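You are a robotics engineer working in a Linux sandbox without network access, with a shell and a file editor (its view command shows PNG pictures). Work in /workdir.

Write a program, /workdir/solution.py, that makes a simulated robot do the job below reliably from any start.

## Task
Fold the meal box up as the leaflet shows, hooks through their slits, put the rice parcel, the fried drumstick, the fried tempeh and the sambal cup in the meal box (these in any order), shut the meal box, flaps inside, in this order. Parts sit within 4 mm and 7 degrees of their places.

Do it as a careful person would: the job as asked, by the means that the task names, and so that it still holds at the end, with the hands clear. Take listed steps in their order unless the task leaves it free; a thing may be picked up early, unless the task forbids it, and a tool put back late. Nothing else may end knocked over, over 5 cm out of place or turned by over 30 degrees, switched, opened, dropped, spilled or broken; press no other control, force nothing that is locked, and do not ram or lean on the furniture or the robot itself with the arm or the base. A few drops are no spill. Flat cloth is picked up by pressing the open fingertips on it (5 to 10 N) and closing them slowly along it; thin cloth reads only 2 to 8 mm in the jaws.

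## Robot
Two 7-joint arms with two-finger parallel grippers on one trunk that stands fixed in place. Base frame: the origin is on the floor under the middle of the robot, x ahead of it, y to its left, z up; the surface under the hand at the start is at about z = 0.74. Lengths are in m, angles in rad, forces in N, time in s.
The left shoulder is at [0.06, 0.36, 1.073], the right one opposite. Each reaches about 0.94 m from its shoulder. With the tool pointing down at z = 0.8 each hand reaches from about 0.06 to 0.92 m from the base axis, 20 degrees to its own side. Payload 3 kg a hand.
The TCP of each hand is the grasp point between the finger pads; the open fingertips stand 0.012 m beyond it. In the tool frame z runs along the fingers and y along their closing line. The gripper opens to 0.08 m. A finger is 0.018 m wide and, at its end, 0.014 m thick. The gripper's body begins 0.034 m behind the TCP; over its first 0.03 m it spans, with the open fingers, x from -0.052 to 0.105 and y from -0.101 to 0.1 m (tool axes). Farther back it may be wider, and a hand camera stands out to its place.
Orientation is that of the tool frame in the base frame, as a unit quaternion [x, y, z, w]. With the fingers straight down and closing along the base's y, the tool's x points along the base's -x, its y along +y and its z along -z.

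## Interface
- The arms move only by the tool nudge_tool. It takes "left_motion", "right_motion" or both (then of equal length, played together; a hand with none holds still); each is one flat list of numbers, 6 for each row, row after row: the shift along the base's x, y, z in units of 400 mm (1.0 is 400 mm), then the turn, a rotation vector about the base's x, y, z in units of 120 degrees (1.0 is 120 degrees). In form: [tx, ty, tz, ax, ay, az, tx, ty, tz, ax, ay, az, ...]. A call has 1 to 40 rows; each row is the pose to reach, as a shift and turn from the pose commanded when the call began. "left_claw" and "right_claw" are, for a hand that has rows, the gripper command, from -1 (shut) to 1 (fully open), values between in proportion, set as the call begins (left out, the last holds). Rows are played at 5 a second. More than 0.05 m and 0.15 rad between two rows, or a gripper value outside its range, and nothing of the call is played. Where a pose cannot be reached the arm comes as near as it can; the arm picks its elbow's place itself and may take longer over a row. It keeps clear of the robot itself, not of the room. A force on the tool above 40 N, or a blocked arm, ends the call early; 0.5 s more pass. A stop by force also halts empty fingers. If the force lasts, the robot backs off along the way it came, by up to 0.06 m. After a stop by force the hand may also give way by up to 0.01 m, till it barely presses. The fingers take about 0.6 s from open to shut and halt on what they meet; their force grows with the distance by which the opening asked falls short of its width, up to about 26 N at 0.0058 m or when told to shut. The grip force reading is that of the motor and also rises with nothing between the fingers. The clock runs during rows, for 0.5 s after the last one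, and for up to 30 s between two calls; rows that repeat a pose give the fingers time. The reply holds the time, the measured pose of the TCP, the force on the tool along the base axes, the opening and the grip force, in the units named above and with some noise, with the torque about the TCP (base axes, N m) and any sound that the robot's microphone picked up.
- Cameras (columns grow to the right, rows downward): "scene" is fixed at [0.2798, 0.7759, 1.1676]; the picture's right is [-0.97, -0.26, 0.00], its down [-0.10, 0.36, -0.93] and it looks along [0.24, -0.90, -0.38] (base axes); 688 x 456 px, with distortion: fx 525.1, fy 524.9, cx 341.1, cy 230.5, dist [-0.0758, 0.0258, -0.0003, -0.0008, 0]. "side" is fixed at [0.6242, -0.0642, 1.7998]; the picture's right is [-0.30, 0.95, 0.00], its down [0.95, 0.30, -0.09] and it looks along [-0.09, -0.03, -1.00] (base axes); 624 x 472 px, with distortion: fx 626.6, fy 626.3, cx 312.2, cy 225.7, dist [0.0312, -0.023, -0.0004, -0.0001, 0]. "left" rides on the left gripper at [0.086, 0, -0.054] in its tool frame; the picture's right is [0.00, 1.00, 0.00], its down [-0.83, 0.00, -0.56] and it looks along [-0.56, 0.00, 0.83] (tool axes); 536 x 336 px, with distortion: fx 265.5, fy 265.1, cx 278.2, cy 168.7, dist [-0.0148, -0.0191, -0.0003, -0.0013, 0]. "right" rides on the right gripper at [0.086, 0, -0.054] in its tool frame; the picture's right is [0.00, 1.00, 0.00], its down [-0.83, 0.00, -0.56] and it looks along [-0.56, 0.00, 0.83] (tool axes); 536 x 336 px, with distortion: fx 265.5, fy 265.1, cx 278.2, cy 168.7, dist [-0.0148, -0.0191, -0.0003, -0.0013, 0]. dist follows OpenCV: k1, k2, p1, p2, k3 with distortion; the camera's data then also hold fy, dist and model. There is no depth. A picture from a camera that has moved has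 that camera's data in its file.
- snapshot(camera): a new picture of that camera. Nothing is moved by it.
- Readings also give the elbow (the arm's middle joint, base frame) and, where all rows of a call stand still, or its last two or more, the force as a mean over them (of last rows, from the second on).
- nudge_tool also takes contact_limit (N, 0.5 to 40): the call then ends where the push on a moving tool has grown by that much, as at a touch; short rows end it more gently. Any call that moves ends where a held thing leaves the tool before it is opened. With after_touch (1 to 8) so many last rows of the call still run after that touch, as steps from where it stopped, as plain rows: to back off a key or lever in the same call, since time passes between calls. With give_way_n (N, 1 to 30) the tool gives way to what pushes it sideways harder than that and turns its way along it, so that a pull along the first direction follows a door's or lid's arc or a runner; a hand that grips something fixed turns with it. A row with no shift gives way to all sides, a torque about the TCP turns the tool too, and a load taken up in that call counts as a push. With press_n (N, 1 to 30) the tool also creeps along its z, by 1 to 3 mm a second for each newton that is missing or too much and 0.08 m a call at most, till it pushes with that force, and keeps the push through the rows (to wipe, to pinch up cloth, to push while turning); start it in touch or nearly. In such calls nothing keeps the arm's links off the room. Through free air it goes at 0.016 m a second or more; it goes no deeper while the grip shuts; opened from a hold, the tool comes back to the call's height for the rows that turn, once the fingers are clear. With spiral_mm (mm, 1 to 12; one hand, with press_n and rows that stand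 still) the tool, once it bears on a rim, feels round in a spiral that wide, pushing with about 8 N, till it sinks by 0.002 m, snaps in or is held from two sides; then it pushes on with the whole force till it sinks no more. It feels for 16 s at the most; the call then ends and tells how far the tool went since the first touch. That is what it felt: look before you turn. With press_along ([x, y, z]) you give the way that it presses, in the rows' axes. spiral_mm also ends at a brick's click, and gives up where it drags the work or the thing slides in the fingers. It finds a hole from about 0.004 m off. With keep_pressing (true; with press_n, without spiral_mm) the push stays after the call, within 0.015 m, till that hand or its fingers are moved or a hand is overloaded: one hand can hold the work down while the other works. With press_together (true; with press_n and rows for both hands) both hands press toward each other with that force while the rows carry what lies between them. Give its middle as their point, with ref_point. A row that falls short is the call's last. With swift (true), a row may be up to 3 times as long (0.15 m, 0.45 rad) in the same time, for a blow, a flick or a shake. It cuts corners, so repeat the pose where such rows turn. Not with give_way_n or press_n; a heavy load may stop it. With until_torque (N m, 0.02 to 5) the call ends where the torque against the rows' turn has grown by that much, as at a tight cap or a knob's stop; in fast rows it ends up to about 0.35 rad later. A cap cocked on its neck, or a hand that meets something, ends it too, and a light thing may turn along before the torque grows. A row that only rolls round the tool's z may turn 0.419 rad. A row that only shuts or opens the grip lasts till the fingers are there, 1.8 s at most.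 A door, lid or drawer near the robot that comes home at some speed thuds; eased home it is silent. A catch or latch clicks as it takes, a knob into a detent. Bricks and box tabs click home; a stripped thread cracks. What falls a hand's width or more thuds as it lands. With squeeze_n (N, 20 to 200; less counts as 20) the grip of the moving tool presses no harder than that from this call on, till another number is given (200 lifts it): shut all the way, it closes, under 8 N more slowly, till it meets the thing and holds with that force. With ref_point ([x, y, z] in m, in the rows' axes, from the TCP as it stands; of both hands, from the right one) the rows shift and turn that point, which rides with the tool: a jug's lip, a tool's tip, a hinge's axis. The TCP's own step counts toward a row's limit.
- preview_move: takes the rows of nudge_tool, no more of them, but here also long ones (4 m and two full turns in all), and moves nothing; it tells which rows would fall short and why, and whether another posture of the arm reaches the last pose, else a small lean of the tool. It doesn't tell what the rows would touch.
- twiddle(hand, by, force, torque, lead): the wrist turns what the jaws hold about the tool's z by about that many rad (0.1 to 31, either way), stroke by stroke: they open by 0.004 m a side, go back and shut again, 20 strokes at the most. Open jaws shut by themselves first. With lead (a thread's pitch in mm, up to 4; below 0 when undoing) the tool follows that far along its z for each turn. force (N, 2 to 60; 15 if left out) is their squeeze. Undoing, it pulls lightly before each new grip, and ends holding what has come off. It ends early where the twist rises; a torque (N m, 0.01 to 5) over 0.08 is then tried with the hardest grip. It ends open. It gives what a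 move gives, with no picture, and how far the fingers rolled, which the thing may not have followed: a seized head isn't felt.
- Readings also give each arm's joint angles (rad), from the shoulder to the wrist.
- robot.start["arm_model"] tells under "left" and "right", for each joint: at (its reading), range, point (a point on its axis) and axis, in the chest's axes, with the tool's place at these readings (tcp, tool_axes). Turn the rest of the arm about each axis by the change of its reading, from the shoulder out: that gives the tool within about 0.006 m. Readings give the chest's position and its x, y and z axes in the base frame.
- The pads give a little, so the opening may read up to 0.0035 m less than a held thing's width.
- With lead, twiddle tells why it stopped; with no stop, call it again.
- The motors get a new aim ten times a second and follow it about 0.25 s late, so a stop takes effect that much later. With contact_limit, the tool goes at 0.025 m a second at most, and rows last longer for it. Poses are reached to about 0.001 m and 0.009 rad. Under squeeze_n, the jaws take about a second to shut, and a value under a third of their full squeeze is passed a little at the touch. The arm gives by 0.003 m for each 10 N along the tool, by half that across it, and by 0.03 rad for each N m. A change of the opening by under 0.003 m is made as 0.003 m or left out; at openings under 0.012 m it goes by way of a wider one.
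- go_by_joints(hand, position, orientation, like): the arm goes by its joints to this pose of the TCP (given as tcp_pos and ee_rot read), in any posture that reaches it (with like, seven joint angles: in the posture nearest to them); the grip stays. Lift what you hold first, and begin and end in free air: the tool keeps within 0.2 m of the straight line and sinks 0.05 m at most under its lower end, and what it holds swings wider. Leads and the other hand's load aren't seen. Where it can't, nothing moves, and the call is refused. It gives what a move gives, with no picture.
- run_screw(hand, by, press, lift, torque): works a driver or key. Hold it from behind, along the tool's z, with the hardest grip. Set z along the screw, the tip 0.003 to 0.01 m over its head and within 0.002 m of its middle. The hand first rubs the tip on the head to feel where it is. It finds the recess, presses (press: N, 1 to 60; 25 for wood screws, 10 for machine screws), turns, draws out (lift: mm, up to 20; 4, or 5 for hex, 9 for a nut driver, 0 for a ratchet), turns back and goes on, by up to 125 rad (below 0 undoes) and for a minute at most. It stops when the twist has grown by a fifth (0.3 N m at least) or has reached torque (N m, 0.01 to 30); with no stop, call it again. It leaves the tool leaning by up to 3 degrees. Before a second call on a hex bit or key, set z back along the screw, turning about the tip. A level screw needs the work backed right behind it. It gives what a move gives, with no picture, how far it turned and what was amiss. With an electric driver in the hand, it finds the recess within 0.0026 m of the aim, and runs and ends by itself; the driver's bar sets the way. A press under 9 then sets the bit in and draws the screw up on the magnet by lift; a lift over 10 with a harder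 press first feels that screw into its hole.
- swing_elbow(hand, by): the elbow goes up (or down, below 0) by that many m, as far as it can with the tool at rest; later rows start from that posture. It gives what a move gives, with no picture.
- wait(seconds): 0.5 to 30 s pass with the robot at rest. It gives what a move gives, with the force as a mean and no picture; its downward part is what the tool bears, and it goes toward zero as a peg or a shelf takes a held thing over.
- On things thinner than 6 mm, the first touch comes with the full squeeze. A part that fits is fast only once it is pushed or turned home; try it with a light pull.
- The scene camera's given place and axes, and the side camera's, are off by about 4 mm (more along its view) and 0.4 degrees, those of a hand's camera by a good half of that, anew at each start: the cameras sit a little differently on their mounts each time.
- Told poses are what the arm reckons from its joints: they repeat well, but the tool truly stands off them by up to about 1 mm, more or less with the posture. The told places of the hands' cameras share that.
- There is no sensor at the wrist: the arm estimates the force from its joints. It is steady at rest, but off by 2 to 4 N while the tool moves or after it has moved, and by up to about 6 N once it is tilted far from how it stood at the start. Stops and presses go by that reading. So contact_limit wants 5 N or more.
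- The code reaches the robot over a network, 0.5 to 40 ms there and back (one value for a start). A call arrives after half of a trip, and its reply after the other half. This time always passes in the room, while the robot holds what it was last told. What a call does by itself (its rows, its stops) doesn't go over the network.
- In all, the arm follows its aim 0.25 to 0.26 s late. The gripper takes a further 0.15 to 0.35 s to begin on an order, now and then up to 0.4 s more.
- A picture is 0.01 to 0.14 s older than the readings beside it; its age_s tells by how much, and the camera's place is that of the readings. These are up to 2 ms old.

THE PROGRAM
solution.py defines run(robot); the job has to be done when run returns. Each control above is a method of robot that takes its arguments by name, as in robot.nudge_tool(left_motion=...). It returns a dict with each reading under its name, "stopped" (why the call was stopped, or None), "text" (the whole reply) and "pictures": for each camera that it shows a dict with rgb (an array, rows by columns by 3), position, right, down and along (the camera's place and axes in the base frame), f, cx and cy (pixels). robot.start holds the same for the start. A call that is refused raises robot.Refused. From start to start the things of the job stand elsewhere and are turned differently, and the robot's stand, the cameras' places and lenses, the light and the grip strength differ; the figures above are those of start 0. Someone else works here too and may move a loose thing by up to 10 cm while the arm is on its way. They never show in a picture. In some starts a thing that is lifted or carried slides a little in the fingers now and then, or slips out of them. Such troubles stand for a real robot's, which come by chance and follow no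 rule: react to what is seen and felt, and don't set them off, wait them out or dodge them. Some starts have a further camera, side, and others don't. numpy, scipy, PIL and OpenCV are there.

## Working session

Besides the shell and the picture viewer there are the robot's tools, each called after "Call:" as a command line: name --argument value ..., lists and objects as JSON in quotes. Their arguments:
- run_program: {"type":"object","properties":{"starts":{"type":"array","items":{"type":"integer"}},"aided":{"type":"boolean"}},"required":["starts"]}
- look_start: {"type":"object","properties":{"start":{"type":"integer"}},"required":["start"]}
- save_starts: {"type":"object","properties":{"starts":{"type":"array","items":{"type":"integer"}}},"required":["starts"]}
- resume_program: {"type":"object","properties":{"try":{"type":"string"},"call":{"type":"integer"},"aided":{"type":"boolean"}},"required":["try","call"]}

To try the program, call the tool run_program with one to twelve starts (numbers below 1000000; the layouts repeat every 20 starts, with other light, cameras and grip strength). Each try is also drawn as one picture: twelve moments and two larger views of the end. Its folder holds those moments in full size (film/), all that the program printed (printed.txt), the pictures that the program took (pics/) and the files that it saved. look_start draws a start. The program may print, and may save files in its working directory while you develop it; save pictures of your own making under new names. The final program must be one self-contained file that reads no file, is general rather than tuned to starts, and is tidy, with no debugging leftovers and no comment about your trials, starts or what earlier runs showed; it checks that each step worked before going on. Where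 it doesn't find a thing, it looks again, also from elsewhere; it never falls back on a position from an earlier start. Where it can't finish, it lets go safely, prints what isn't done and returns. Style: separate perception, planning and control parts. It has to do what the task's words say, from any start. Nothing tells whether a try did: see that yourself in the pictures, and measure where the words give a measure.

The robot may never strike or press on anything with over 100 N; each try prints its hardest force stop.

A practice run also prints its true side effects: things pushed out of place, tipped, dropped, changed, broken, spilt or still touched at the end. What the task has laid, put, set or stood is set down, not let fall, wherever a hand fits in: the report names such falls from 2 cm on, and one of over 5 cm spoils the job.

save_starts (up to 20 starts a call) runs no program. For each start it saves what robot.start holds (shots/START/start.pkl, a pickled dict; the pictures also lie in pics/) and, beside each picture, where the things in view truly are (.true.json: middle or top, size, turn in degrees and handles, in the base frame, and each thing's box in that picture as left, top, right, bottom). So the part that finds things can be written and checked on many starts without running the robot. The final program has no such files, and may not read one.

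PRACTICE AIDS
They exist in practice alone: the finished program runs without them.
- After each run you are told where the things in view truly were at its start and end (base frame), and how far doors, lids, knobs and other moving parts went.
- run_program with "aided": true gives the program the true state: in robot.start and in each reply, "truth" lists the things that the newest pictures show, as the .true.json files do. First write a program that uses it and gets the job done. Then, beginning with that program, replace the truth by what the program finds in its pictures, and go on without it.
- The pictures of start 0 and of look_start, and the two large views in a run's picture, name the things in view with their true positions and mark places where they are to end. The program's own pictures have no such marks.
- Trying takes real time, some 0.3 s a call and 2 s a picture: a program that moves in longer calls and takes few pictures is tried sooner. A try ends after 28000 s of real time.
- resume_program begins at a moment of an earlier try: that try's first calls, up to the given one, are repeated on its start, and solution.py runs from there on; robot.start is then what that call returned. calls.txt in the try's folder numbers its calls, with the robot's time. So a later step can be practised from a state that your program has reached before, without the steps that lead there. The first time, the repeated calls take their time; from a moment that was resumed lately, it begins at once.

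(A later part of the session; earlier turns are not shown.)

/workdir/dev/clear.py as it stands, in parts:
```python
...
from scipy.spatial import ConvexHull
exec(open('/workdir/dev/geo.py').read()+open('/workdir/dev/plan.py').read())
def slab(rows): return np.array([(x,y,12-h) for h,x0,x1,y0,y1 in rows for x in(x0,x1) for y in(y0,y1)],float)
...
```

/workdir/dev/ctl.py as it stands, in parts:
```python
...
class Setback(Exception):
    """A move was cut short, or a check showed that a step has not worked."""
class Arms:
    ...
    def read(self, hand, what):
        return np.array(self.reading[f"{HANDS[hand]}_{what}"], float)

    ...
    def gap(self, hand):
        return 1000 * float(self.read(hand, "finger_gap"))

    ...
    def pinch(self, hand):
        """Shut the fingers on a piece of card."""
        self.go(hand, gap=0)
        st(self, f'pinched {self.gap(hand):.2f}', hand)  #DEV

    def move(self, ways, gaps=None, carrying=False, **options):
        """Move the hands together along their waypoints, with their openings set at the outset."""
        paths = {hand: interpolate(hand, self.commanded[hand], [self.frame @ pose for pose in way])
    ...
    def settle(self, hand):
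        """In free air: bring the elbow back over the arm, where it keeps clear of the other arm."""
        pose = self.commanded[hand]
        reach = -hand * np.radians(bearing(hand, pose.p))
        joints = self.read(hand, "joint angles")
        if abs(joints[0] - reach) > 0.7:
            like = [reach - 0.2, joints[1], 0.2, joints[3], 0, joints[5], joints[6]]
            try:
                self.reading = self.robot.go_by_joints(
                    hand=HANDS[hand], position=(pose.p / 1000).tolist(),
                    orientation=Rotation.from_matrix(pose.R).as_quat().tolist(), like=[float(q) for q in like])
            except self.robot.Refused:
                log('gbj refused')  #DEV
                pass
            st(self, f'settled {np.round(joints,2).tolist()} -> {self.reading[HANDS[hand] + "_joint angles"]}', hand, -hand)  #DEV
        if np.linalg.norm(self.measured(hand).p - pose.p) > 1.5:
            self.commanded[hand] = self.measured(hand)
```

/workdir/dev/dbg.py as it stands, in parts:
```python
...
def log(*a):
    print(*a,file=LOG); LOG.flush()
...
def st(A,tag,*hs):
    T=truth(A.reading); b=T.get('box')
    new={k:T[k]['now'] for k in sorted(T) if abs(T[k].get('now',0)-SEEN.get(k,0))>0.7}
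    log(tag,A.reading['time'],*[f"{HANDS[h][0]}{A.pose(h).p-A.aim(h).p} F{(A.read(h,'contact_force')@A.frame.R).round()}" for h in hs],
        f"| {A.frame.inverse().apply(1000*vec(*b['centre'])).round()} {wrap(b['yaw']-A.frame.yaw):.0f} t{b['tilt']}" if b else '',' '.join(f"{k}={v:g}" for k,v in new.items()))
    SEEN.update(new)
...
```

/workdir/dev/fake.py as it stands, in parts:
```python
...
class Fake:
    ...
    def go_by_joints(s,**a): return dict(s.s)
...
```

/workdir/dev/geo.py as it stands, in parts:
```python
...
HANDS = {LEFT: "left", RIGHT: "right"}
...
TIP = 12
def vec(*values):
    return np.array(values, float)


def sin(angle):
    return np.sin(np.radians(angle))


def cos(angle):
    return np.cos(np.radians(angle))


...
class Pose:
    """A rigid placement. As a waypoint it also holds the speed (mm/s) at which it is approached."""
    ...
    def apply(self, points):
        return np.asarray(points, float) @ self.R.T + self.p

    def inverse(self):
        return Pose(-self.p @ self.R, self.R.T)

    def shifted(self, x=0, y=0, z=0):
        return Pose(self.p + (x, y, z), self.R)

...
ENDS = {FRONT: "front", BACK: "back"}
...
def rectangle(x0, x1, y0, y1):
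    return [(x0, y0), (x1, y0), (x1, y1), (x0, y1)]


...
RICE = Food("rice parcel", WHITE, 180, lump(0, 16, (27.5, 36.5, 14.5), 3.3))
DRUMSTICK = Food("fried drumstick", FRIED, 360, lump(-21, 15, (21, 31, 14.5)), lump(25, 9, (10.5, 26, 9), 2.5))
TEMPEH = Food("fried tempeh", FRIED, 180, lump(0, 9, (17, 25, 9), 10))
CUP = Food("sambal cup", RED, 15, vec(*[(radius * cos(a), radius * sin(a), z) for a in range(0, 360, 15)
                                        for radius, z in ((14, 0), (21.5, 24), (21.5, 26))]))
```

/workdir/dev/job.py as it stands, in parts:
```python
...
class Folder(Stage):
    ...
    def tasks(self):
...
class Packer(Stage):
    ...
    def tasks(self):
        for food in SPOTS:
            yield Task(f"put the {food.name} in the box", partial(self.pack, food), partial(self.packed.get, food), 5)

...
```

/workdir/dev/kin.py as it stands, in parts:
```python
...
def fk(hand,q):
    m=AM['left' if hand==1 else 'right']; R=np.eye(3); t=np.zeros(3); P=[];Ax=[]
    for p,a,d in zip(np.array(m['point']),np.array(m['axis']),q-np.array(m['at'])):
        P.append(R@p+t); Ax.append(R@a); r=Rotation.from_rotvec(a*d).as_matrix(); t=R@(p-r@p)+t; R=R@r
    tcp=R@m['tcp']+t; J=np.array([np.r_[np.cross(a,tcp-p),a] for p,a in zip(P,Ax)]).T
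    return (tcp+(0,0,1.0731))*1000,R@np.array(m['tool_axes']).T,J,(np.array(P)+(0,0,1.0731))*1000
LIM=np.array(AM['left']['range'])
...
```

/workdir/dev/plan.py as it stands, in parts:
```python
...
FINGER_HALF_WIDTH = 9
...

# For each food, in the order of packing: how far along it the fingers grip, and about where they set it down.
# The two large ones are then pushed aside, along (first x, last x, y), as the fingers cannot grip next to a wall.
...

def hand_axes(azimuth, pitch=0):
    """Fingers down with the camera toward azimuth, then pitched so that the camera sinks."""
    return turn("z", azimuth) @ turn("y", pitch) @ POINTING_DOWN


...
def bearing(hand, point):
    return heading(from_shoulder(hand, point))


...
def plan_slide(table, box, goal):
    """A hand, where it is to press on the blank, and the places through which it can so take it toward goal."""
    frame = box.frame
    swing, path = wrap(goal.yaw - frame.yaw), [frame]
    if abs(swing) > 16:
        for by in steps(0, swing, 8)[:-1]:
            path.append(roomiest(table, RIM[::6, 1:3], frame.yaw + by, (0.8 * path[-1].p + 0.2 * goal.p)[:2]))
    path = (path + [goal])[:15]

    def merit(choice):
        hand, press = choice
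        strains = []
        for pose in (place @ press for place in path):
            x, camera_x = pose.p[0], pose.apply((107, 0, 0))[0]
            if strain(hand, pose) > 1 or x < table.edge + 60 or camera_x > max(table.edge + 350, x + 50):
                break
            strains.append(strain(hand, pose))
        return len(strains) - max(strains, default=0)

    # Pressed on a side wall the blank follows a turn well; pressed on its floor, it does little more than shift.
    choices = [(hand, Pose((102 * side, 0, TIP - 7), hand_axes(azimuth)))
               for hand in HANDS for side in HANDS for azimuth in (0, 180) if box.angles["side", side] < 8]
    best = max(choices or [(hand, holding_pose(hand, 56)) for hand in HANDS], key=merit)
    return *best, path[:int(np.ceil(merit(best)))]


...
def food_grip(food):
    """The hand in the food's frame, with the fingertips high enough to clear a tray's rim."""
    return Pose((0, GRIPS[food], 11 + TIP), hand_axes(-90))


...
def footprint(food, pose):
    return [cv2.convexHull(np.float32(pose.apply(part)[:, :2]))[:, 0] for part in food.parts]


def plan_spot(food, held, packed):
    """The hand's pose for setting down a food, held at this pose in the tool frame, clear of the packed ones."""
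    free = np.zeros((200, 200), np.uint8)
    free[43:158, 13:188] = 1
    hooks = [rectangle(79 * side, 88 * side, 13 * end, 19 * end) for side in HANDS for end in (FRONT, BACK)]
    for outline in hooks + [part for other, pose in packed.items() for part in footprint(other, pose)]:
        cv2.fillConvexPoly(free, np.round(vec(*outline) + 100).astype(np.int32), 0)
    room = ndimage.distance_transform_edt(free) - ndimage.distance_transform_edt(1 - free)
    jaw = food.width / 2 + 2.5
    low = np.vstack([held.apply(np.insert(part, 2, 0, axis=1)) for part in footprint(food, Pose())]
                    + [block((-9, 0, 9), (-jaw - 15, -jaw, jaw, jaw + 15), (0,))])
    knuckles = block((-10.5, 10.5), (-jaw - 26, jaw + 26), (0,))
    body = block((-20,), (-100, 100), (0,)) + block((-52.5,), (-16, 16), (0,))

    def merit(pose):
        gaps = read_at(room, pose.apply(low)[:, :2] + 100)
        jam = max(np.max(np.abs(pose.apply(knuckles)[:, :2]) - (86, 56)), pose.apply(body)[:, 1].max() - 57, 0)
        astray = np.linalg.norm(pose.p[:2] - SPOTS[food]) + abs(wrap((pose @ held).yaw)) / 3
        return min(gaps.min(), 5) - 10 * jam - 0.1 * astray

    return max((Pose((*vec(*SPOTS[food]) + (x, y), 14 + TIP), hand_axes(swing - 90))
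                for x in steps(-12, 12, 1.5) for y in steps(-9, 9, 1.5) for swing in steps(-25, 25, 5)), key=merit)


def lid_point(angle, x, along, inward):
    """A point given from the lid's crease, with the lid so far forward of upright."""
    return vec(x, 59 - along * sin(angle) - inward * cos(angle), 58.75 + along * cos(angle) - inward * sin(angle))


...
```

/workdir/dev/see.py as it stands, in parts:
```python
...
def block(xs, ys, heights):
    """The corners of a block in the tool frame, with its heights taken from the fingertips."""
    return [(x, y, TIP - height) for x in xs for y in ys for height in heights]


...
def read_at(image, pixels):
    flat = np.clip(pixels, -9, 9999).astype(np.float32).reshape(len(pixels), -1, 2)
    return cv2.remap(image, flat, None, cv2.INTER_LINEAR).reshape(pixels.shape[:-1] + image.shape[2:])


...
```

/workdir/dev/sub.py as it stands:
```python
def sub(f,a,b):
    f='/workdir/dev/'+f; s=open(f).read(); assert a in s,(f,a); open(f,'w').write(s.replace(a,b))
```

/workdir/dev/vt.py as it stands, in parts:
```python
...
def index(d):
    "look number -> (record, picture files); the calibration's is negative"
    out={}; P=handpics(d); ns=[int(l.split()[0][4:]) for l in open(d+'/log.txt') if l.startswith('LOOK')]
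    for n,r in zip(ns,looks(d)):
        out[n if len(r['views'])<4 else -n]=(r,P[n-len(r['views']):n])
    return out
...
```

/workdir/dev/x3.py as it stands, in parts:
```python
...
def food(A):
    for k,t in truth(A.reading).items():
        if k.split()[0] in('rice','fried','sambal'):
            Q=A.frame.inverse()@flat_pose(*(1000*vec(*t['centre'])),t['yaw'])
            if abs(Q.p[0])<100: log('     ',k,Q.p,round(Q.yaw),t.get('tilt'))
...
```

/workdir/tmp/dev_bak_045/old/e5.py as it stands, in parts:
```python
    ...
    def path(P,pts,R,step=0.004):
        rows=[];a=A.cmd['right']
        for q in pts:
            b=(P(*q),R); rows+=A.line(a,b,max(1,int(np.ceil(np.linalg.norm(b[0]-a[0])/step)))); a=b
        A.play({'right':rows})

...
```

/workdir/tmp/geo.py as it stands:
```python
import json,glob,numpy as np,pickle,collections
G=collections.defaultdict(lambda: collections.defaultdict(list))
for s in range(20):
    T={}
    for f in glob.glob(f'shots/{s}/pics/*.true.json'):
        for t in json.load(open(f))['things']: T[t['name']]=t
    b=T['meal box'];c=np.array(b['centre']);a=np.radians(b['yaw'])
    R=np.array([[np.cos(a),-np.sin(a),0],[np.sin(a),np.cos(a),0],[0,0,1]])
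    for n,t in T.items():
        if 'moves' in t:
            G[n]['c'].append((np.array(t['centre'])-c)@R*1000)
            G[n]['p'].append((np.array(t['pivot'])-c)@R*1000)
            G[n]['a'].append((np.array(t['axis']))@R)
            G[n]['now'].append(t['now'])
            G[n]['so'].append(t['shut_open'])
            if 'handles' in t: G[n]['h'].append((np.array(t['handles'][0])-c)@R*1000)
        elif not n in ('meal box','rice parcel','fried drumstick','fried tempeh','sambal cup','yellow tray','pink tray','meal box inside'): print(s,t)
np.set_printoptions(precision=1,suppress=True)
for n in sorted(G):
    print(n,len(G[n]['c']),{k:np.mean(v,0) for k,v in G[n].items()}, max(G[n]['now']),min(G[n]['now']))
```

```bash
cd /workdir && sed -n '/== 11 /,/== 13 /p' runs/047_start9/log.txt | cut -c1-330 | head -50; cat dev/kin.py; grep -n "swing_elbow" -r dev/*.py dev/old/*.py | head
```

```text
== 11 crease the left wing 240.5
LOOK27 245.0 l [479.1   1.9] 90.3 a0.87 err[-0.1  0.9] -0.2 
   !! left hand out of reach, approached as far as the arm can: row 6 (row 6: the arm would meet the other arm; short by 0.004 m and 0.0 rad)
SHORT [(1, array([ 99.8, 185. ,  24. ]), array([116.6, 185.5,   5.7]), [0.319, 0.387, 0.391, 2.667, -0.888, 0.445, 0.003])]
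SETBACK an arm fell short of its pose
   !! left hand out of reach, approached as far as the arm can: row 1 (row 1: the arm would meet the other arm; short by 0.006 m and 0.0 rad)
SHORT [(1, array([104.3, 184.6, 230. ]), array([115.9, 185.1,  12.1]), [0.278, 0.37, 0.438, 2.674, -0.881, 0.463, -0.005])]
LOOK29 260.5 lr [479.5   0.6] 90.3 a0.82 err[-0.4  0.5] -0.2 RWG=3/1
LOOK31 265.9 lr [479.6   0.7] 90.5 a0.82 err[-0.3  0.4] 0.0 RWG=-3/1
== 11 crease the left wing RETRY 265.9
LOOK32 272.4 l [479.8   1.8] 90.4 a0.86 err[0.8 0.2] -0.1 
   !! left hand out of reach, approached as far as the arm can: row 9 (row 9: the arm would meet the other arm; short by 0.027 m and 0.0 rad)
SHORT [(1, array([125.6, 185. ,   5.9]), array([125.2, 185.5,  32.6]), [0.372, 0.258, 0.361, 2.735, -0.719, 0.443, -0.147])]
SETBACK an arm fell short of its pose
   !! left hand out of reach, approached as far as the arm can: row 4 (row 4: the arm would meet the other arm; short by 0.005 m and 0.0 rad)
SHORT [(1, array([112.4, 185.6, 230. ]), array([114.1, 185.8,  75.9]), [-0.578, 0.442, 1.293, 2.705, -0.97, 0.78, 0.023])]
settled [-2.02, 1.13, 2.53, 2.54, -0.54, 1.63, 0.78] -> [0.161, -0.859, 0.005, 2.576, 0.005, 1.426, 0.162] 291.1 l[ 0.4 -0.   0.1] F[ 0. -0.  0.] r[-0.4  0.2 -0.2] F[-1. -1.  1.] | [-1. -0.  1.] -0 t0 
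LOOK34 293.4 lr [480.    0.5] 90.3 a0.83 err[-0.5  0. ] -0.2 RWG=3/1
LOOK36 297.9 lr [480.5   0.3] 90.5 a0.81 err[-0.7 -0.5] 0.0 RWG=-5/1
== 11 crease the left wing RETRY 297.9
LOOK37 303.7 l [480.2   1.9] 90.3 a0.86 err[-0.1  0.8] -0.1 
   !! left hand out of reach, approached as far as the arm can: row 7 (row 7: the arm would meet the other arm; short by 0.012 m and 0.0 rad)
SHORT [(1, array([125.6, 185. ,   5.9]), array([125.5, 185.5,  73.4]), [0.766, 0.077, 0.04, 2.793, -0.389, 0.496, -0.398])]
SETBACK an arm fell short of its pose
   !! left hand out of reach, approached as far as the arm can: row 2 (row 2: the arm would meet the other arm; short by 0.008 m and 0.0 rad)
SHORT [(1, array([112.7, 185.8, 230. ]), array([120.9, 186.3,  90.7]), [0.771, 0.017, 0.056, 2.793, -0.339, 0.552, -0.433])]
LOOK39 317.8 lr [480.1   0.8] 90.3 a0.84 err[-0.2 -0.1] -0.1 RWG=1/1
settled [1.18, -0.09, -0.79, 2.55, 0.17, 0.6, -1.34] -> [0.503, -0.068, -0.106, 2.546, 0.269, 0.613, -1.398] 323.4 r[-0.4  0.2  0.4] F[ 0. -2.  1.] l[ 0.6 -1.1 -0.1] F[0. 0. 0.] | [0. 0. 1.] -0 t0 BRH=88.2
LOOK41 324.4 lr [480.6   0.4] 90.5 a0.81 err[-0.6 -0.6] 0.0 RWG=-4/1
== 11 crease the left wing RETRY 324.4
LOOK42 330.1 l [480.1   1.7] 90.4 a0.87 err[0.7 0.9] -0.1 
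top 338.8 l[ 1.  -0.2  0.2] F[4. 1. 3.] | [0. 0. 1.] 1 t0 RWG=68.2
LOOK43 342.7 l [479.9   2.4] 90.5 a0.87 err[0.4 0.1] -0.1 RWG=33/31
== 12 bend the back left tab 342.7
   !! stopped in row 5 (left hand): the force on the tool passed its limit at 40 N (the readings are from after the stop); the commanded pose is now the mea
SETBACK a move was stopped in row 5 (left hand): the force on the tool passed its limit at 40 N (the readings are from after the stop); the commanded pose is now the measured one
LOOK45 357.7 lr [480.   1.] 90.6 a0.81 err[-1. -0.] -0.1 BRT=0/0
settled [1.29, -0.12, -0.91, 2.56, 0.12, 0.59, -1.28] -> [0.468, -0.075, -0.072, 2.559, 0.276, 0.607, -1.389] 363.6 l[ 0.4 -0.1 -0.3] F[0. 1. 0.] r[-0.5 -0.2 -1.1] F[-0. -3.  1.] | [1. 0. 1.] 0 t0 
LOOK47 364.6 lr [480.2   0.7] 90.7 a0.82 err[-1.3 -0.2] 0.1 BRT=-3/0
== 12 bend the back left tab RETRY 364.6
LOOK48 370.3 l [479.9   2.5] 90.5 a0.86 err[0.5 1.1] -0.2 
caught up 0.6 aim 0.6 du -1.3 375.3 l[2.7 0.8 0.1] F[9. 1. 2.] | [-1. -1.  1.] 1 t0 BRH=118.2 RWG=31.4
prised 378.2 l[-0.7  0.7  4.6] F[ 3.  4. 10.] | [-1. -1.  1.] 1 t0 BRH=88.9 BRT=83.7
tab 379.5 l[-5.9 -0.   8.1] F[-10.   5.  17.] | [-1. -1.  1.] 1 t0 BRH=83.9 BRT=123.3
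LOOK49 384.0 l [480.8   3. ] 90.5 a0.85 err[1.  0.2] -0.2 BRT=52/52
== 13 hook in the front left corner 384.0
import pickle,numpy as np
from scipy.spatial.transform import Rotation
AM=pickle.load(open('/workdir/shots/0/start.pkl','rb'))['arm_model']
def fk(hand,q):
    m=AM['left' if hand==1 else 'right']; R=np.eye(3); t=np.zeros(3); P=[];Ax=[]
    for p,a,d in zip(np.array(m['point']),np.array(m['axis']),q-np.array(m['at'])):
        P.append(R@p+t); Ax.append(R@a); r=Rotation.from_rotvec(a*d).as_matrix(); t=R@(p-r@p)+t; R=R@r
    tcp=R@m['tcp']+t; J=np.array([np.r_[np.cross(a,tcp-p),a] for p,a in zip(P,Ax)]).T
    return (tcp+(0,0,1.0731))*1000,R@np.array(m['tool_axes']).T,J,(np.array(P)+(0,0,1.0731))*1000
LIM=np.array(AM['left']['range'])
def ik(hand,pose,q,fix=None,n=60):
    q=np.array(q,float)
    for _ in range(n):
        p,R,J,P=fk(hand,q); e=np.r_[(pose.p-p)/1000,Rotation.from_matrix(pose.R@R.T).as_rotvec()]
        if np.abs(e).max()<1e-4: return q
        if fix is not None: J[:,fix]=0
        d=J.T@np.linalg.solve(J@J.T+1e-4*np.eye(6),e); q+=d*min(1,.3/np.abs(d).max())
    return None
```

```bash
cd /workdir && grep -h -B2 "^tab " runs/047_start2/log.txt runs/047_start9/log.txt runs/046_start2/log.txt | cut -c1-200; grep -n "^34[2-9]\|^37[0-9]\|^24[0-9]" runs/047_start9/joints.txt | cut -c1-220; grep -n "^ *1[6-9][0-9] \|^ *2[0-1][0-9] " runs/047_start9/calls.txt | head -5
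```

```text
caught up 0.3 aim 0.3 du 0.3 231.5 r[-4.3  0.8 -0.3] F[-11.   1.   0.] | [-1. -1.  1.] -0 t0 BLH=117.8 LID=0.5 LWG=34.8
prised 234.4 r[-0.2  0.4  3.4] F[-1.  3.  8.] | [-1. -1.  1.] -0 t0 BLH=82.4 BLT=85.5
tab 235.8 r[-0.4  0.4 -0.7] F[-2.  0. -2.] | [-1. -1.  1.] -0 t0 BLT=126.1
--
caught up 0.5 aim 0.5 du -1.5 297.5 l[ 2.5  0.3 -0.1] F[ 7. -1.  1.] | [-1. -1.  1.] -0 t0 BRH=147 LID=0.4 RWG=33.5
prised 300.4 l[-0.6 -0.1  4.7] F[ 3.  3. 11.] | [-1. -1.  1.] -0 t0 BRH=88.5 BRT=84.2
tab 301.8 l[-0.1 -0.5 -0.2] F[ 1. -1. -0.] | [-1. -1.  1.] -0 t0 BRT=123.2
--
caught up 0.5 aim 0.5 du -1.9 194.7 r[-2.1  0.6  0.1] F[-7. -2.  1.] | [2. 1. 1.] -0 t0 BLH=145.4 LWG=29.8
prised 197.6 r[0.2 0.2 0.4] F[-1. -1.  2.] | [2. 1. 1.] -0 t0 BLH=88.5 BLT=83.4
tab 198.9 r[-0.   0.   0.2] F[-1. -1.  2.] | [2. 1. 1.] -0 t0 BLT=122.1
--
caught up 0.6 aim 0.6 du -1.3 375.3 l[2.7 0.8 0.1] F[9. 1. 2.] | [-1. -1.  1.] 1 t0 BRH=118.2 RWG=31.4
prised 378.2 l[-0.7  0.7  4.6] F[ 3.  4. 10.] | [-1. -1.  1.] 1 t0 BRH=88.9 BRT=83.7
tab 379.5 l[-5.9 -0.   8.1] F[-10.   5.  17.] | [-1. -1.  1.] 1 t0 BRH=83.9 BRT=123.3
--
caught up 0.2 aim 0.2 du 0.6 212.9 r[-4.6 -0.4 -0.1] F[-13.   0.   1.] | [-0.  0.  1.] 0 t0 BLH=150.8 LID=0.4 LWG=35.2
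prised 215.8 r[ 0.2  0.1 -0.3] F[-3. -1. -2.] | [-0.  0.  1.] 0 t0 BLH=88.5 BLT=86.7
tab 217.2 r[ 0.6  0.3 -0.2] F[-1.  1. -1.] | [-0.  0.  1.] 0 t0 BLT=126.7
--
caught up 0.3 aim 0.3 du -1.2 295.8 l[ 2.8  0.4 -0.2] F[ 8.  1. -0.] | [-1.  1.  1.] -0 t0 BRH=146 LID=0.4 RWG=33.3
prised 298.8 l[-0.3 -0.  -0.3] F[ 1. -1. -1.] | [-1. -0.  1.] -0 t0 BRH=88.2 BRT=84.5
tab 300.1 l[ 0.1 -0.3  0. ] F[ 0.  1. -0.] | [-1. -0.  1.] -0 t0 BRT=123.1
79:241.5 [0.075, -0.075, 0.321, 2.552, 0.321, 0.621, -1.429] [0.112, 0.33, 1.3939] [0.651, 0.545, -0.009, 2.299, 0.227, 0.264, -1.152] [0.247, -0.2191, 1.301]
80:244.0 [0.075, -0.075, 0.321, 2.552, 0.321, 0.621, -1.431] [0.112, 0.33, 1.3939] [0.702, 0.48, 0.019, 2.447, 0.232, 0.176, -1.086] [0.226, -0.2171, 1.3151]
81:247.7 [0.311, 0.379, 0.38, 2.684, -0.908, 0.435, 0.005] [0.23, 0.2731, 1.338] [0.702, 0.48, 0.019, 2.447, 0.23, 0.176, -1.086] [0.226, -0.2171, 1.3151]
82:249.4 [0.319, 0.387, 0.391, 2.667, -0.888, 0.445, 0.003] [0.2312, 0.2699, 1.337] [0.702, 0.48, 0.019, 2.447, 0.23, 0.176, -1.086] [0.226, -0.2171, 1.3151]
116:344.7 [0.89, 0.386, -0.188, 2.656, 0.571, 0.127, -1.414] [0.194, 0.219, 1.3349] [0.604, 0.482, 0.084, 2.45, 0.077, 0.169, -0.981] [0.2371, -0.23, 1.315]
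117:346.2 [0.88, 0.4, -0.175, 2.648, 0.578, 0.12, -1.417] [0.197, 0.2171, 1.332] [0.606, 0.48, 0.082, 2.45, 0.075, 0.173, -0.977] [0.2358, -0.2301, 1.315]
118:347.3 [0.88, 0.4, -0.175, 2.648, 0.578, 0.12, -1.417] [0.197, 0.2171, 1.332] [0.604, 0.48, 0.084, 2.45, 0.075, 0.171, -0.979] [0.2358, -0.2301, 1.315]
119:349.4 [1.087, -0.353, -0.532, 2.686, -0.257, 0.778, -0.794] [0.077, 0.417, 1.3939] [0.604, 0.48, 0.084, 2.45, 0.077, 0.171, -0.979] [0.2358, -0.2301, 1.315]
127:373.0 [0.614, 0.363, -0.019, 2.691, 0.084, 0.086, -1.049] [0.2148, 0.252, 1.339] [0.721, 0.482, 0.003, 2.442, 0.284, 0.178, -1.134] [0.2252, -0.2149, 1.315]
128:375.3 [0.632, 0.382, -0.023, 2.674, 0.086, 0.087, -1.031] [0.2178, 0.247, 1.3351] [0.721, 0.482, 0.003, 2.443, 0.283, 0.178, -1.136] [0.2252, -0.2149, 1.315]
129:378.2 [0.707, 0.272, -0.038, 2.648, 0.061, 0.215, -0.953] [0.187, 0.2549, 1.3549] [0.719, 0.482, 0.005, 2.442, 0.283, 0.178, -1.136] [0.2252, -0.2149, 1.315]
130:379.5 [0.731, 0.319, -0.019, 2.597, 0.066, 0.209, -0.92] [0.1931, 0.243, 1.347] [0.719, 0.483, 0.005, 2.442, 0.284, 0.178, -1.136] [0.2252, -0.2149, 1.315]
160:160 279.2 s nudge_tool
161:161 279.9 s nudge_tool
162:162 282.1 s nudge_tool
163:163 286.2 s nudge_tool
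164:164 291.1 s go_by_joints
```

```bash
cd /workdir && cat > tmp/c1.py <<'E'
import sys,re,ast; sys.path.insert(0,'dev')
from kin import *
np.set_printoptions(precision=0,suppress=True,linewidth=200)
print(LIM.round(2).tolist())
def chain(h,q):
    p,R,J,P=fk(h,np.array(q)); return np.vstack([P,p])
def dist(A,B):
    t=np.linspace(0,1,12)[:,None]
    a=np.vstack([A[i]+(A[i+1]-A[i])*t for i in range(3,7)]); b=np.vstack([B[i]+(B[i+1]-B[i])*t for i in range(3,7)])
    D=np.linalg.norm(a[:,None]-b,axis=2); i,j=np.unravel_index(D.argmin(),D.shape); return round(D.min()),round(3+i/12,1),round(3+j/12,1)
for l in open('runs/047_start9/joints.txt'):
    t=float(l.split()[0]); v=[ast.literal_eval(x) for x in re.findall(r'\[.*?\]',l)]
    if 246<t<254 or 272<t<281 or 304<t<311 or 331<t<340 or 180<t<187:
        A,B=chain(1,v[0]),chain(-1,v[2]); print(t,dist(A,B),v[0],A[5],A[6],'|',B[5],B[6])
print(A)
E
python3 tmp/c1.py
```

```text
[[-2.86, 2.86], [-1.73, 1.73], [-2.86, 2.86], [0.1, 3.04], [-2.86, 2.86], [-0.58, 3.12], [-3.65, 2.08]]
181.1 (207, np.float64(6.2), np.float64(5.9)) [0.286, 0.517, 0.305, 2.433, -0.492, 0.201, -0.525] [378. 143. 955.] [423.  61. 853.] | [ 284. -158.  969.] [ 294. -101.  843.]
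186.5 (188, np.float64(5.9), np.float64(5.9)) [0.283, 0.517, 0.309, 2.433, -0.494, 0.202, -0.531] [378. 143. 955.] [423.  60. 853.] | [ 278. -133.  987.] [293. -76. 862.]
247.7 (206, np.float64(5.9), np.float64(6.2)) [0.311, 0.379, 0.38, 2.684, -0.908, 0.435, 0.005] [294. 158. 968.] [293. 101. 842.] | [ 346. -108.  958.] [424. -59. 854.]
249.4 (199, np.float64(5.9), np.float64(6.2)) [0.319, 0.387, 0.391, 2.667, -0.888, 0.445, 0.003] [294. 150. 969.] [294.  92. 843.] | [ 346. -108.  958.] [424. -59. 854.]
250.3 (199, np.float64(5.9), np.float64(6.2)) [0.318, 0.387, 0.391, 2.667, -0.888, 0.445, 0.003] [294. 150. 969.] [294.  93. 843.] | [ 346. -108.  958.] [424. -59. 854.]
251.0 (200, np.float64(5.9), np.float64(5.8)) [0.278, 0.37, 0.438, 2.674, -0.881, 0.463, -0.005] [293. 148. 975.] [293.  91. 849.] | [ 347. -109.  958.] [425. -60. 854.]
251.7 (200, np.float64(5.9), np.float64(5.8)) [0.278, 0.372, 0.436, 2.674, -0.88, 0.463, -0.005] [293. 149. 974.] [294.  92. 848.] | [ 347. -109.  958.] [425. -60. 854.]
253.8 (227, np.float64(5.6), np.float64(6.9)) [0.278, 0.372, 0.436, 2.674, -0.88, 0.463, -0.005] [293. 149. 974.] [294.  92. 848.] | [ 352. -122. 1173.] [ 423.  -64. 1070.]
275.6 (202, np.float64(5.9), np.float64(5.6)) [0.372, 0.258, 0.361, 2.735, -0.719, 0.443, -0.147] [281. 156. 995.] [294. 100. 869.] | [341. -96. 958.] [424. -61. 853.]
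276.7 (203, np.float64(5.9), np.float64(5.6)) [0.372, 0.257, 0.361, 2.737, -0.719, 0.442, -0.147] [280. 157. 995.] [293. 100. 869.] | [341. -97. 958.] [425. -62. 853.]
279.2 (190, np.float64(5.9), np.float64(5.3)) [-0.578, 0.442, 1.293, 2.705, -0.97, 0.78, 0.023] [ 295.  147. 1038.] [294.  89. 912.] | [341. -97. 958.] [425. -62. 853.]
279.9 (190, np.float64(5.9), np.float64(5.3)) [-0.578, 0.442, 1.293, 2.705, -0.97, 0.78, 0.023] [ 295.  147. 1038.] [294.  89. 912.] | [341. -97. 958.] [425. -62. 853.]
306.3 (195, np.float64(5.9), np.float64(5.3)) [0.766, 0.077, 0.04, 2.793, -0.389, 0.496, -0.398] [ 260.  151. 1034.] [294. 101. 910.] | [339. -88. 959.] [425. -62. 853.]
307.4 (195, np.float64(5.9), np.float64(5.3)) [0.766, 0.075, 0.04, 2.793, -0.387, 0.496, -0.4] [ 260.  151. 1035.] [294. 101. 910.] | [340. -88. 959.] [426. -61. 854.]
308.3 (190, np.float64(5.9), np.float64(5.2)) [0.771, 0.017, 0.056, 2.793, -0.339, 0.552, -0.433] [ 257.  146. 1051.] [294.  96. 927.] | [339. -88. 959.] [425. -62. 853.]
309.1 (191, np.float64(5.9), np.float64(5.2)) [0.771, 0.017, 0.056, 2.793, -0.339, 0.552, -0.433] [ 257.  146. 1051.] [294.  96. 927.] | [340. -88. 959.] [426. -62. 854.]
333.5 (206, np.float64(5.9), np.float64(6.2)) [1.028, 0.346, -0.215, 2.733, -0.384, 0.291, -0.363] [264. 151. 967.] [295. 100. 842.] | [ 353. -117.  957.] [425. -60. 854.]
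338.8 (188, np.float64(5.9), np.float64(5.8)) [1.028, 0.293, -0.166, 2.698, -0.339, 0.375, -0.365] [263. 126. 986.] [296.  75. 861.] | [ 353. -118.  957.] [426. -61. 854.]
339.7 (206, np.float64(5.9), np.float64(5.8)) [1.016, 0.272, -0.202, 2.752, -0.384, 0.339, -0.368] [262. 150. 985.] [295.  98. 861.] | [ 353. -118.  957.] [426. -61. 854.]
[[  60.  360. 1073.]
 [  60.  360. 1073.]
 [ 105.  288. 1378.]
 [ 160.  230. 1356.]
 [ 262.  150.  985.]
 [ 262.  150.  985.]
 [ 295.   98.  861.]
 [ 295.  124.  764.]]
```

```bash
cd /workdir && cat > tmp/c2.py <<'E'
import sys,re,ast,os
import numpy as np
for r in sys.argv[1:]:
    if not os.path.exists(f'runs/{r}/joints.txt'): print('none',r); continue
    T=[(eval(l)['t'],eval(l)['n']) for l in open(f'runs/{r}/tasks.txt')]+[(1e9,0)]
    J=[(float(l.split()[0]),[ast.literal_eval(x) for x in re.findall(r'\[.*?\]',l)]) for l in open(f'runs/{r}/joints.txt')]
    print(r)
    for (t,n),(t2,_) in zip(T,T[1:]):
        S=[v for tt,v in J if t<tt<=t2]
        if not S: continue
        o=f'{n:2d}'
        for k in(0,2):
            q=np.array([v[k] for v in S]); d=q[:,0]-q[:,2]
            o+=f' | d {d.min():5.2f} {d.max():5.2f} q4<{q[:,3].max():.2f} q5 {q[:,4].min():5.2f} {q[:,4].max():5.2f} q6>{q[:,5].min():5.2f} q7 {q[:,6].min():5.2f} {q[:,6].max():5.2f}'
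        print(o)
E
python3 tmp/c2.py 047_start2; ls runs | grep 038; ls runs/038*/
```

```text
047_start2
 0 | d  0.26  0.26 q4<2.58 q5 -0.03 -0.03 q6> 1.42 q7  0.20  0.20 | d  0.05  0.05 q4<2.58 q5  0.04  0.04 q6> 1.42 q7  0.13  0.13
 1 | d  0.26  0.26 q4<2.58 q5 -0.03 -0.03 q6> 1.42 q7  0.20  0.20 | d  0.18  0.90 q4<2.57 q5 -0.24  0.23 q6> 0.53 q7 -0.72  0.70
 1 | d  0.26  0.26 q4<2.58 q5 -0.03 -0.03 q6> 1.42 q7  0.20  0.20 | d  1.18  1.66 q4<2.56 q5 -0.37  0.78 q6> 0.54 q7 -2.59  0.58
 2 | d -0.92 -0.06 q4<2.65 q5 -0.61  0.50 q6> 0.62 q7 -2.54  1.20 | d  0.34  1.45 q4<2.64 q5 -0.36  0.24 q6> 0.59 q7 -2.89  0.97
 3 | d -1.86 -0.24 q4<2.32 q5 -0.72  0.13 q6> 0.39 q7 -1.32 -0.52 | d  0.78  0.82 q4<2.30 q5  0.21  0.35 q6> 0.34 q7 -1.66 -1.27
 4 | d -0.41  0.08 q4<2.32 q5 -0.23  0.19 q6> 0.33 q7 -1.36 -0.82 | d  0.14  0.92 q4<2.28 q5 -0.02  0.32 q6> 0.38 q7 -1.50 -1.03
 5 | d  0.04  0.08 q4<2.18 q5 -0.23 -0.23 q6> 0.33 q7 -0.87 -0.83 | d -0.13  0.67 q4<2.28 q5 -0.30  0.24 q6> 0.54 q7 -1.45 -0.92
 6 | d  0.04  0.04 q4<2.05 q5 -0.23 -0.23 q6> 0.40 q7 -0.87 -0.87 | d -0.46  0.54 q4<2.41 q5 -0.53  0.16 q6> 0.28 q7 -1.40 -0.62
 7 | d  0.04  0.09 q4<2.22 q5 -0.25 -0.23 q6> 0.31 q7 -0.87 -0.80 | d -0.46  0.09 q4<2.55 q5 -0.81  0.19 q6> 0.46 q7 -1.42 -0.25
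 8 | d  0.08  0.08 q4<2.22 q5 -0.25 -0.25 q6> 0.31 q7 -0.80 -0.80 | d -0.33  0.18 q4<2.48 q5 -0.27  0.19 q6> 0.23 q7 -1.41 -0.83
 9 | d -0.72  0.25 q4<2.31 q5 -0.49  0.17 q6> 0.55 q7 -1.36 -0.76 | d -0.33  0.14 q4<2.27 q5 -0.14  0.19 q6> 0.40 q7 -1.41 -0.98
10 | d -1.09  0.04 q4<2.40 q5 -0.70  0.09 q6> 0.32 q7 -1.31 -0.45 | d  0.14  0.14 q4<2.04 q5 -0.14 -0.14 q6> 0.40 q7 -0.99 -0.98
11 | d -0.29  0.19 q4<2.54 q5 -0.73  0.21 q6> 0.46 q7 -1.38 -0.25 | d  0.14  0.18 q4<2.22 q5 -0.16 -0.14 q6> 0.31 q7 -0.99 -0.92
12 | d -0.21  0.25 q4<2.48 q5 -0.23  0.21 q6> 0.23 q7 -1.38 -0.81 | d  0.17  0.17 q4<2.21 q5 -0.16 -0.16 q6> 0.31 q7 -0.92 -0.92
13 | d -0.14  0.56 q4<2.29 q5  0.05  0.24 q6> 0.67 q7 -1.39  0.76 | d -0.33  0.17 q4<2.26 q5 -0.16  0.18 q6> 0.31 q7 -1.41 -0.92
14 | d -0.15  0.27 q4<2.29 q5 -0.09  0.22 q6> 0.30 q7 -1.39 -0.91 | d -0.33  0.50 q4<2.26 q5  0.08  0.23 q6> 0.68 q7 -1.42  0.79
15 | d -0.40 -0.05 q4<2.34 q5  0.22  0.74 q6> 0.21 q7 -1.90 -1.36 | d -0.26  2.92 q4<2.69 q5 -0.07  0.21 q6>-0.55 q7 -1.42  1.33
16 | d -0.10  0.15 q4<2.27 q5  0.18  0.22 q6> 0.46 q7 -1.36 -1.23 | d -0.49 -0.09 q4<2.24 q5  0.21  0.90 q6> 0.36 q7 -2.15 -1.42
17 | d -0.10  1.51 q4<2.50 q5 -0.24  0.34 q6> 0.53 q7 -2.46  0.56 | d -0.38  0.07 q4<2.58 q5  0.18  0.24 q6> 0.81 q7 -1.40 -0.02
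18 | d  0.44  1.80 q4<2.58 q5 -0.16  0.23 q6> 0.82 q7 -1.47  0.34 | d -0.70  0.09 q4<2.58 q5 -0.70  0.17 q6> 0.36 q7 -0.01  1.20
19 | d -0.26  0.25 q4<2.58 q5 -0.24  0.14 q6> 0.43 q7 -0.18  0.80 | d -0.25  0.30 q4<2.58 q5  0.13  0.23 q6> 0.81 q7 -1.43  0.02
20 | d -0.14  0.14 q4<2.58 q5 -0.38  0.02 q6> 0.51 q7  0.14  1.12 | d -0.23  0.32 q4<2.58 q5  0.13  0.23 q6> 0.81 q7 -1.42  0.04
21 | d -0.47 -0.07 q4<2.58 q5 -0.00  0.28 q6> 1.29 q7 -0.15  0.31 | d -0.63 -0.17 q4<2.58 q5  0.02  0.33 q6> 1.29 q7 -0.18  0.27
038_start0
calls.txt
film
film.png
joints.txt
log.txt
pics
printed.txt
solution.py
state.txt
```

```bash
cd /workdir && cat > tmp/e1.py <<'E'
exec(open('dev/sub.py').read())
# settle
sub('ctl.py','''        reach = -hand * np.radians(bearing(hand, pose.p))
        joints = self.read(hand, "joint angles")
        if abs(joints[0] - reach) > 0.7:
            like = [reach - 0.2, joints[1], 0.2, joints[3], 0, joints[5], joints[6]]
            try:
                self.reading = self.robot.go_by_joints(
                    hand=HANDS[hand], position=(pose.p / 1000).tolist(),
                    orientation=Rotation.from_matrix(pose.R).as_quat().tolist(), like=[float(q) for q in like])
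            except self.robot.Refused:
                log('gbj refused')  #DEV
                pass
            st(self, f'settled {np.round(joints,2).tolist()} -> {self.reading[HANDS[hand] + "_joint angles"]}', hand, -hand)  #DEV
''','''        joints = self.read(hand, "joint angles")
        inward = (joints[0] - joints[2]) / 2 + 0.1
        if abs(inward) > 0.25:
            like = joints + vec(-inward, 0, inward, 0, -joints[4], 0, 0)
            with suppress(self.robot.Refused):
                self.reading = self.robot.go_by_joints(
                    hand=HANDS[hand], position=(pose.p / 1000).tolist(),
                    orientation=Rotation.from_matrix(pose.R).as_quat().tolist(), like=like.tolist())
                self.still = False
            log('settled', hand, np.round(joints[[0,2]],2).tolist(), np.round(self.read(hand, "joint angles")[[0,2]],2).tolist())  #DEV
''')
sub('ctl.py','''        st(self, f'pinched {self.gap(hand):.2f}', hand)  #DEV
''','''        st(self, f'pinched {self.gap(hand):.2f}', hand)  #DEV
        if not 0.3 < self.gap(hand) < 6:
            raise Setback("the fingers have missed the card")
''')
# slide depth
sub('plan.py','Pose((102 * side, 0, TIP - 7), hand_axes(azimuth))','Pose((102 * side, 0, TIP - 3), hand_axes(azimuth))')
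# packing
s=open('dev/plan.py').read()
a=s.index('# For each food, in the order'); b=s.index('\n\ndef hand_axes')
s=s[:a]+'''# For each food, in the order of packing: how far along it the fingers grip, about where they set it down,
# and in which directions they then push it, as they cannot let go of it next to a wall.
GRIPS = {RICE: -8, TEMPEH: 0, DRUMSTICK: -20, CUP: 0}
SPOTS = {RICE: (29, 4), TEMPEH: (-21, 4), DRUMSTICK: (-35, -23), CUP: (10, -33)}
SHOVES = {RICE: (0, 90), TEMPEH: (0, 90), DRUMSTICK: (180,), CUP: ()}
'''+s[b:]
a=s.index('def plan_spot'); b=s.index('def lid_point')
s=s[:a]+'''class Packing:
    """The room that the walls, the hooks and the other foods leave for one food in the box."""

    def __init__(self, food, packed):
        free = np.zeros((200, 200), np.uint8)
        free[43:158, 13:188] = 1
        hooks = [rectangle(79 * side, 88 * side, 13 * end, 19 * end) for side in HANDS for end in ENDS]
        others = [part for other, pose in packed.items() if other is not food for part in footprint(other, pose)]
        for outline in hooks + others:
            cv2.fillConvexPoly(free, np.round(vec(*outline) + 100).astype(np.int32), 0)
        self.food, self.room = food, ndimage.distance_transform_edt(free) - ndimage.distance_transform_edt(1 - free)

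    def gaps(self, points):
        return read_at(self.room, points[:, :2] + 100)

    def spot(self, held):
        """The hand's pose for setting down the food, held at this pose in the tool frame."""
        jaw, usual = self.food.width / 2 + 2.5, vec(*SPOTS[self.food], 0)
        low = np.vstack([held.apply(np.insert(part, 2, 0, axis=1)) for part in footprint(self.food, Pose())]
                        + [block((-9, 0, 9), (-jaw - 15, -jaw, jaw, jaw + 15), (0,))])
        knuckles = block((-10.5, 10.5), (-jaw - 26, jaw + 26), (0,))
        body = block((-20,), (-100, 100), (0,)) + block((-52.5,), (-16, 16), (0,))

        def hand_at(x, y, swing):
            return Pose((x, y, 14 + TIP), hand_axes(swing - 90))

        def merit(choice):
            pose = hand_at(*choice)
            jam = max(np.max(np.abs(pose.apply(knuckles)[:, :2]) - (86, 56)), pose.apply(body)[:, 1].max() - 57, 0)
            return min(self.gaps(pose.apply(low)).min(), 5) - 10 * jam - np.abs(choice - usual) @ (0.05, 0.05, 0.02)

        best = max((vec(x, y, swing) for x in range(-40, 41, 4) for y in range(-40, 5, 4)
                    for swing in range(-24, 25, 8)), key=merit)
        return hand_at(*max((best + step - (3, 3, 3) for step in np.ndindex(7, 7, 7)), key=merit))

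    def shove(self, pose, azimuth):
        """Where the shut fingers come down, meet the food and stop in pushing it as far as there is room; or None."""
        way = vec(cos(azimuth), sin(azimuth))
        outline = np.vstack(footprint(self.food, pose))
        least = np.minimum(self.gaps(outline).min(), 3)
        distance = next(d for d in range(200) if self.gaps(outline + (d + 1) * way).min() < least)
        middle = pose.apply((0, GRIPS[self.food], 0))[:2]
        touch = middle + way * (np.min((outline - middle) @ way) - np.abs(way) @ (12, FINGER_HALF_WIDTH))
        poses = [Pose((*np.clip(touch + d * way, (-59, -44), (59, 4)), 15 + TIP), hand_axes(-90))
                 for d in (-6, 0, distance)]
        fingers = poses[0].apply(block((-9, 9), (-14, 14), (0,)))
        fits = self.gaps(fingers).min() > 1 and (touch - poses[0].p[:2]) @ way > 3
        return poses if fits and distance > 4 and np.linalg.norm(poses[1].p[:2] - touch) < 8 else None


'''+s[b:]
open('dev/plan.py','w').write(s)
E
python3 tmp/e1.py; cat > tmp/p1.py <<'E'
import time
src=''.join(open('/workdir/dev/'+f).read()+'\n' for f in 'geo.py see.py plan.py'.split()); exec(src)
np.set_printoptions(precision=1,suppress=True)
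packed={}; im=np.full((600,800,3),255,np.uint8)
px=lambda p:np.round(vec(*p)[...,:2]*(4,-4)+(400,300)).astype(np.int32)
cv2.polylines(im,[px(rectangle(-87,87,-57,57))]+[px(rectangle(79*s,88*s,13*e,19*e)) for s in HANDS for e in ENDS],True,(0,0,0))
for f in SPOTS:
    t=time.time(); held=food_grip(f).inverse(); K=Packing(f,packed); s=K.spot(held); packed[f]=s@held
    print(f.name,s.p,round(s.yaw-90),packed[f].p,round(packed[f].yaw),'gap',K.gaps(np.vstack(footprint(f,packed[f]))).min(),round(time.time()-t,1))
    cv2.polylines(im,[px(p) for p in footprint(f,packed[f])],True,(200,200,200))
    j=f.width/2+2.5
    for g in(1,-1): cv2.polylines(im,[px(s.apply([(*p,0) for p in rectangle(-9,9,g*j,g*(j+14))]))],True,(255,0,0))
    for az in SHOVES[f]:
        w=K.shove(packed[f],az); print('  ',az,w and [p.p for p in w])
        if w: packed[f]=packed[f].shifted(*(w[2].p-w[1].p))
    cv2.polylines(im,[px(p) for p in footprint(f,packed[f])],True,(0,0,255),2); print('   end',packed[f].p)
cv2.imwrite('/workdir/tmp/a.png',im)
E
python3 tmp/p1.py
```

```text
rice parcel [29.  4. 26.] -180 [29. 12.  3.] 0 gap 9.5 0.1
   0 [array([-16.5,   4. ,  27. ]), array([-10.5,   4. ,  27. ]), array([ 8.5,  4. , 27. ])]
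   90 [array([ 48. , -39.5,  27. ]), array([ 48. , -33.5,  27. ]), array([ 48. , -27.5,  27. ])]
   end [48. 18.  3.]
fried tempeh [-21.   4.  26.] -180 [-21.   4.   3.] 0 gap 24.0 0.1
   0 [array([-56.,   4.,  27.]), array([-50.,   4.,  27.]), array([-29.,   4.,  27.])]
   90 [array([ -0., -36.,  27.]), array([ -0., -30.,  27.]), array([-0., -4., 27.])]
   end [ 0. 30.  3.]
fried drumstick [-34. -21.  26.] -175 [-35.7  -1.1   3. ] 5 gap 5.125 0.1
   180 [array([  5., -21.,  27.]), array([ -1., -21.,  27.]), array([-22., -21.,  27.])]
   end [-56.7  -1.1   3. ]
sambal cup [ 10. -32.  26.] -183 [ 10. -32.   3.] -3 gap 4.53125 0.1
   end [ 10. -32.   3.]
```

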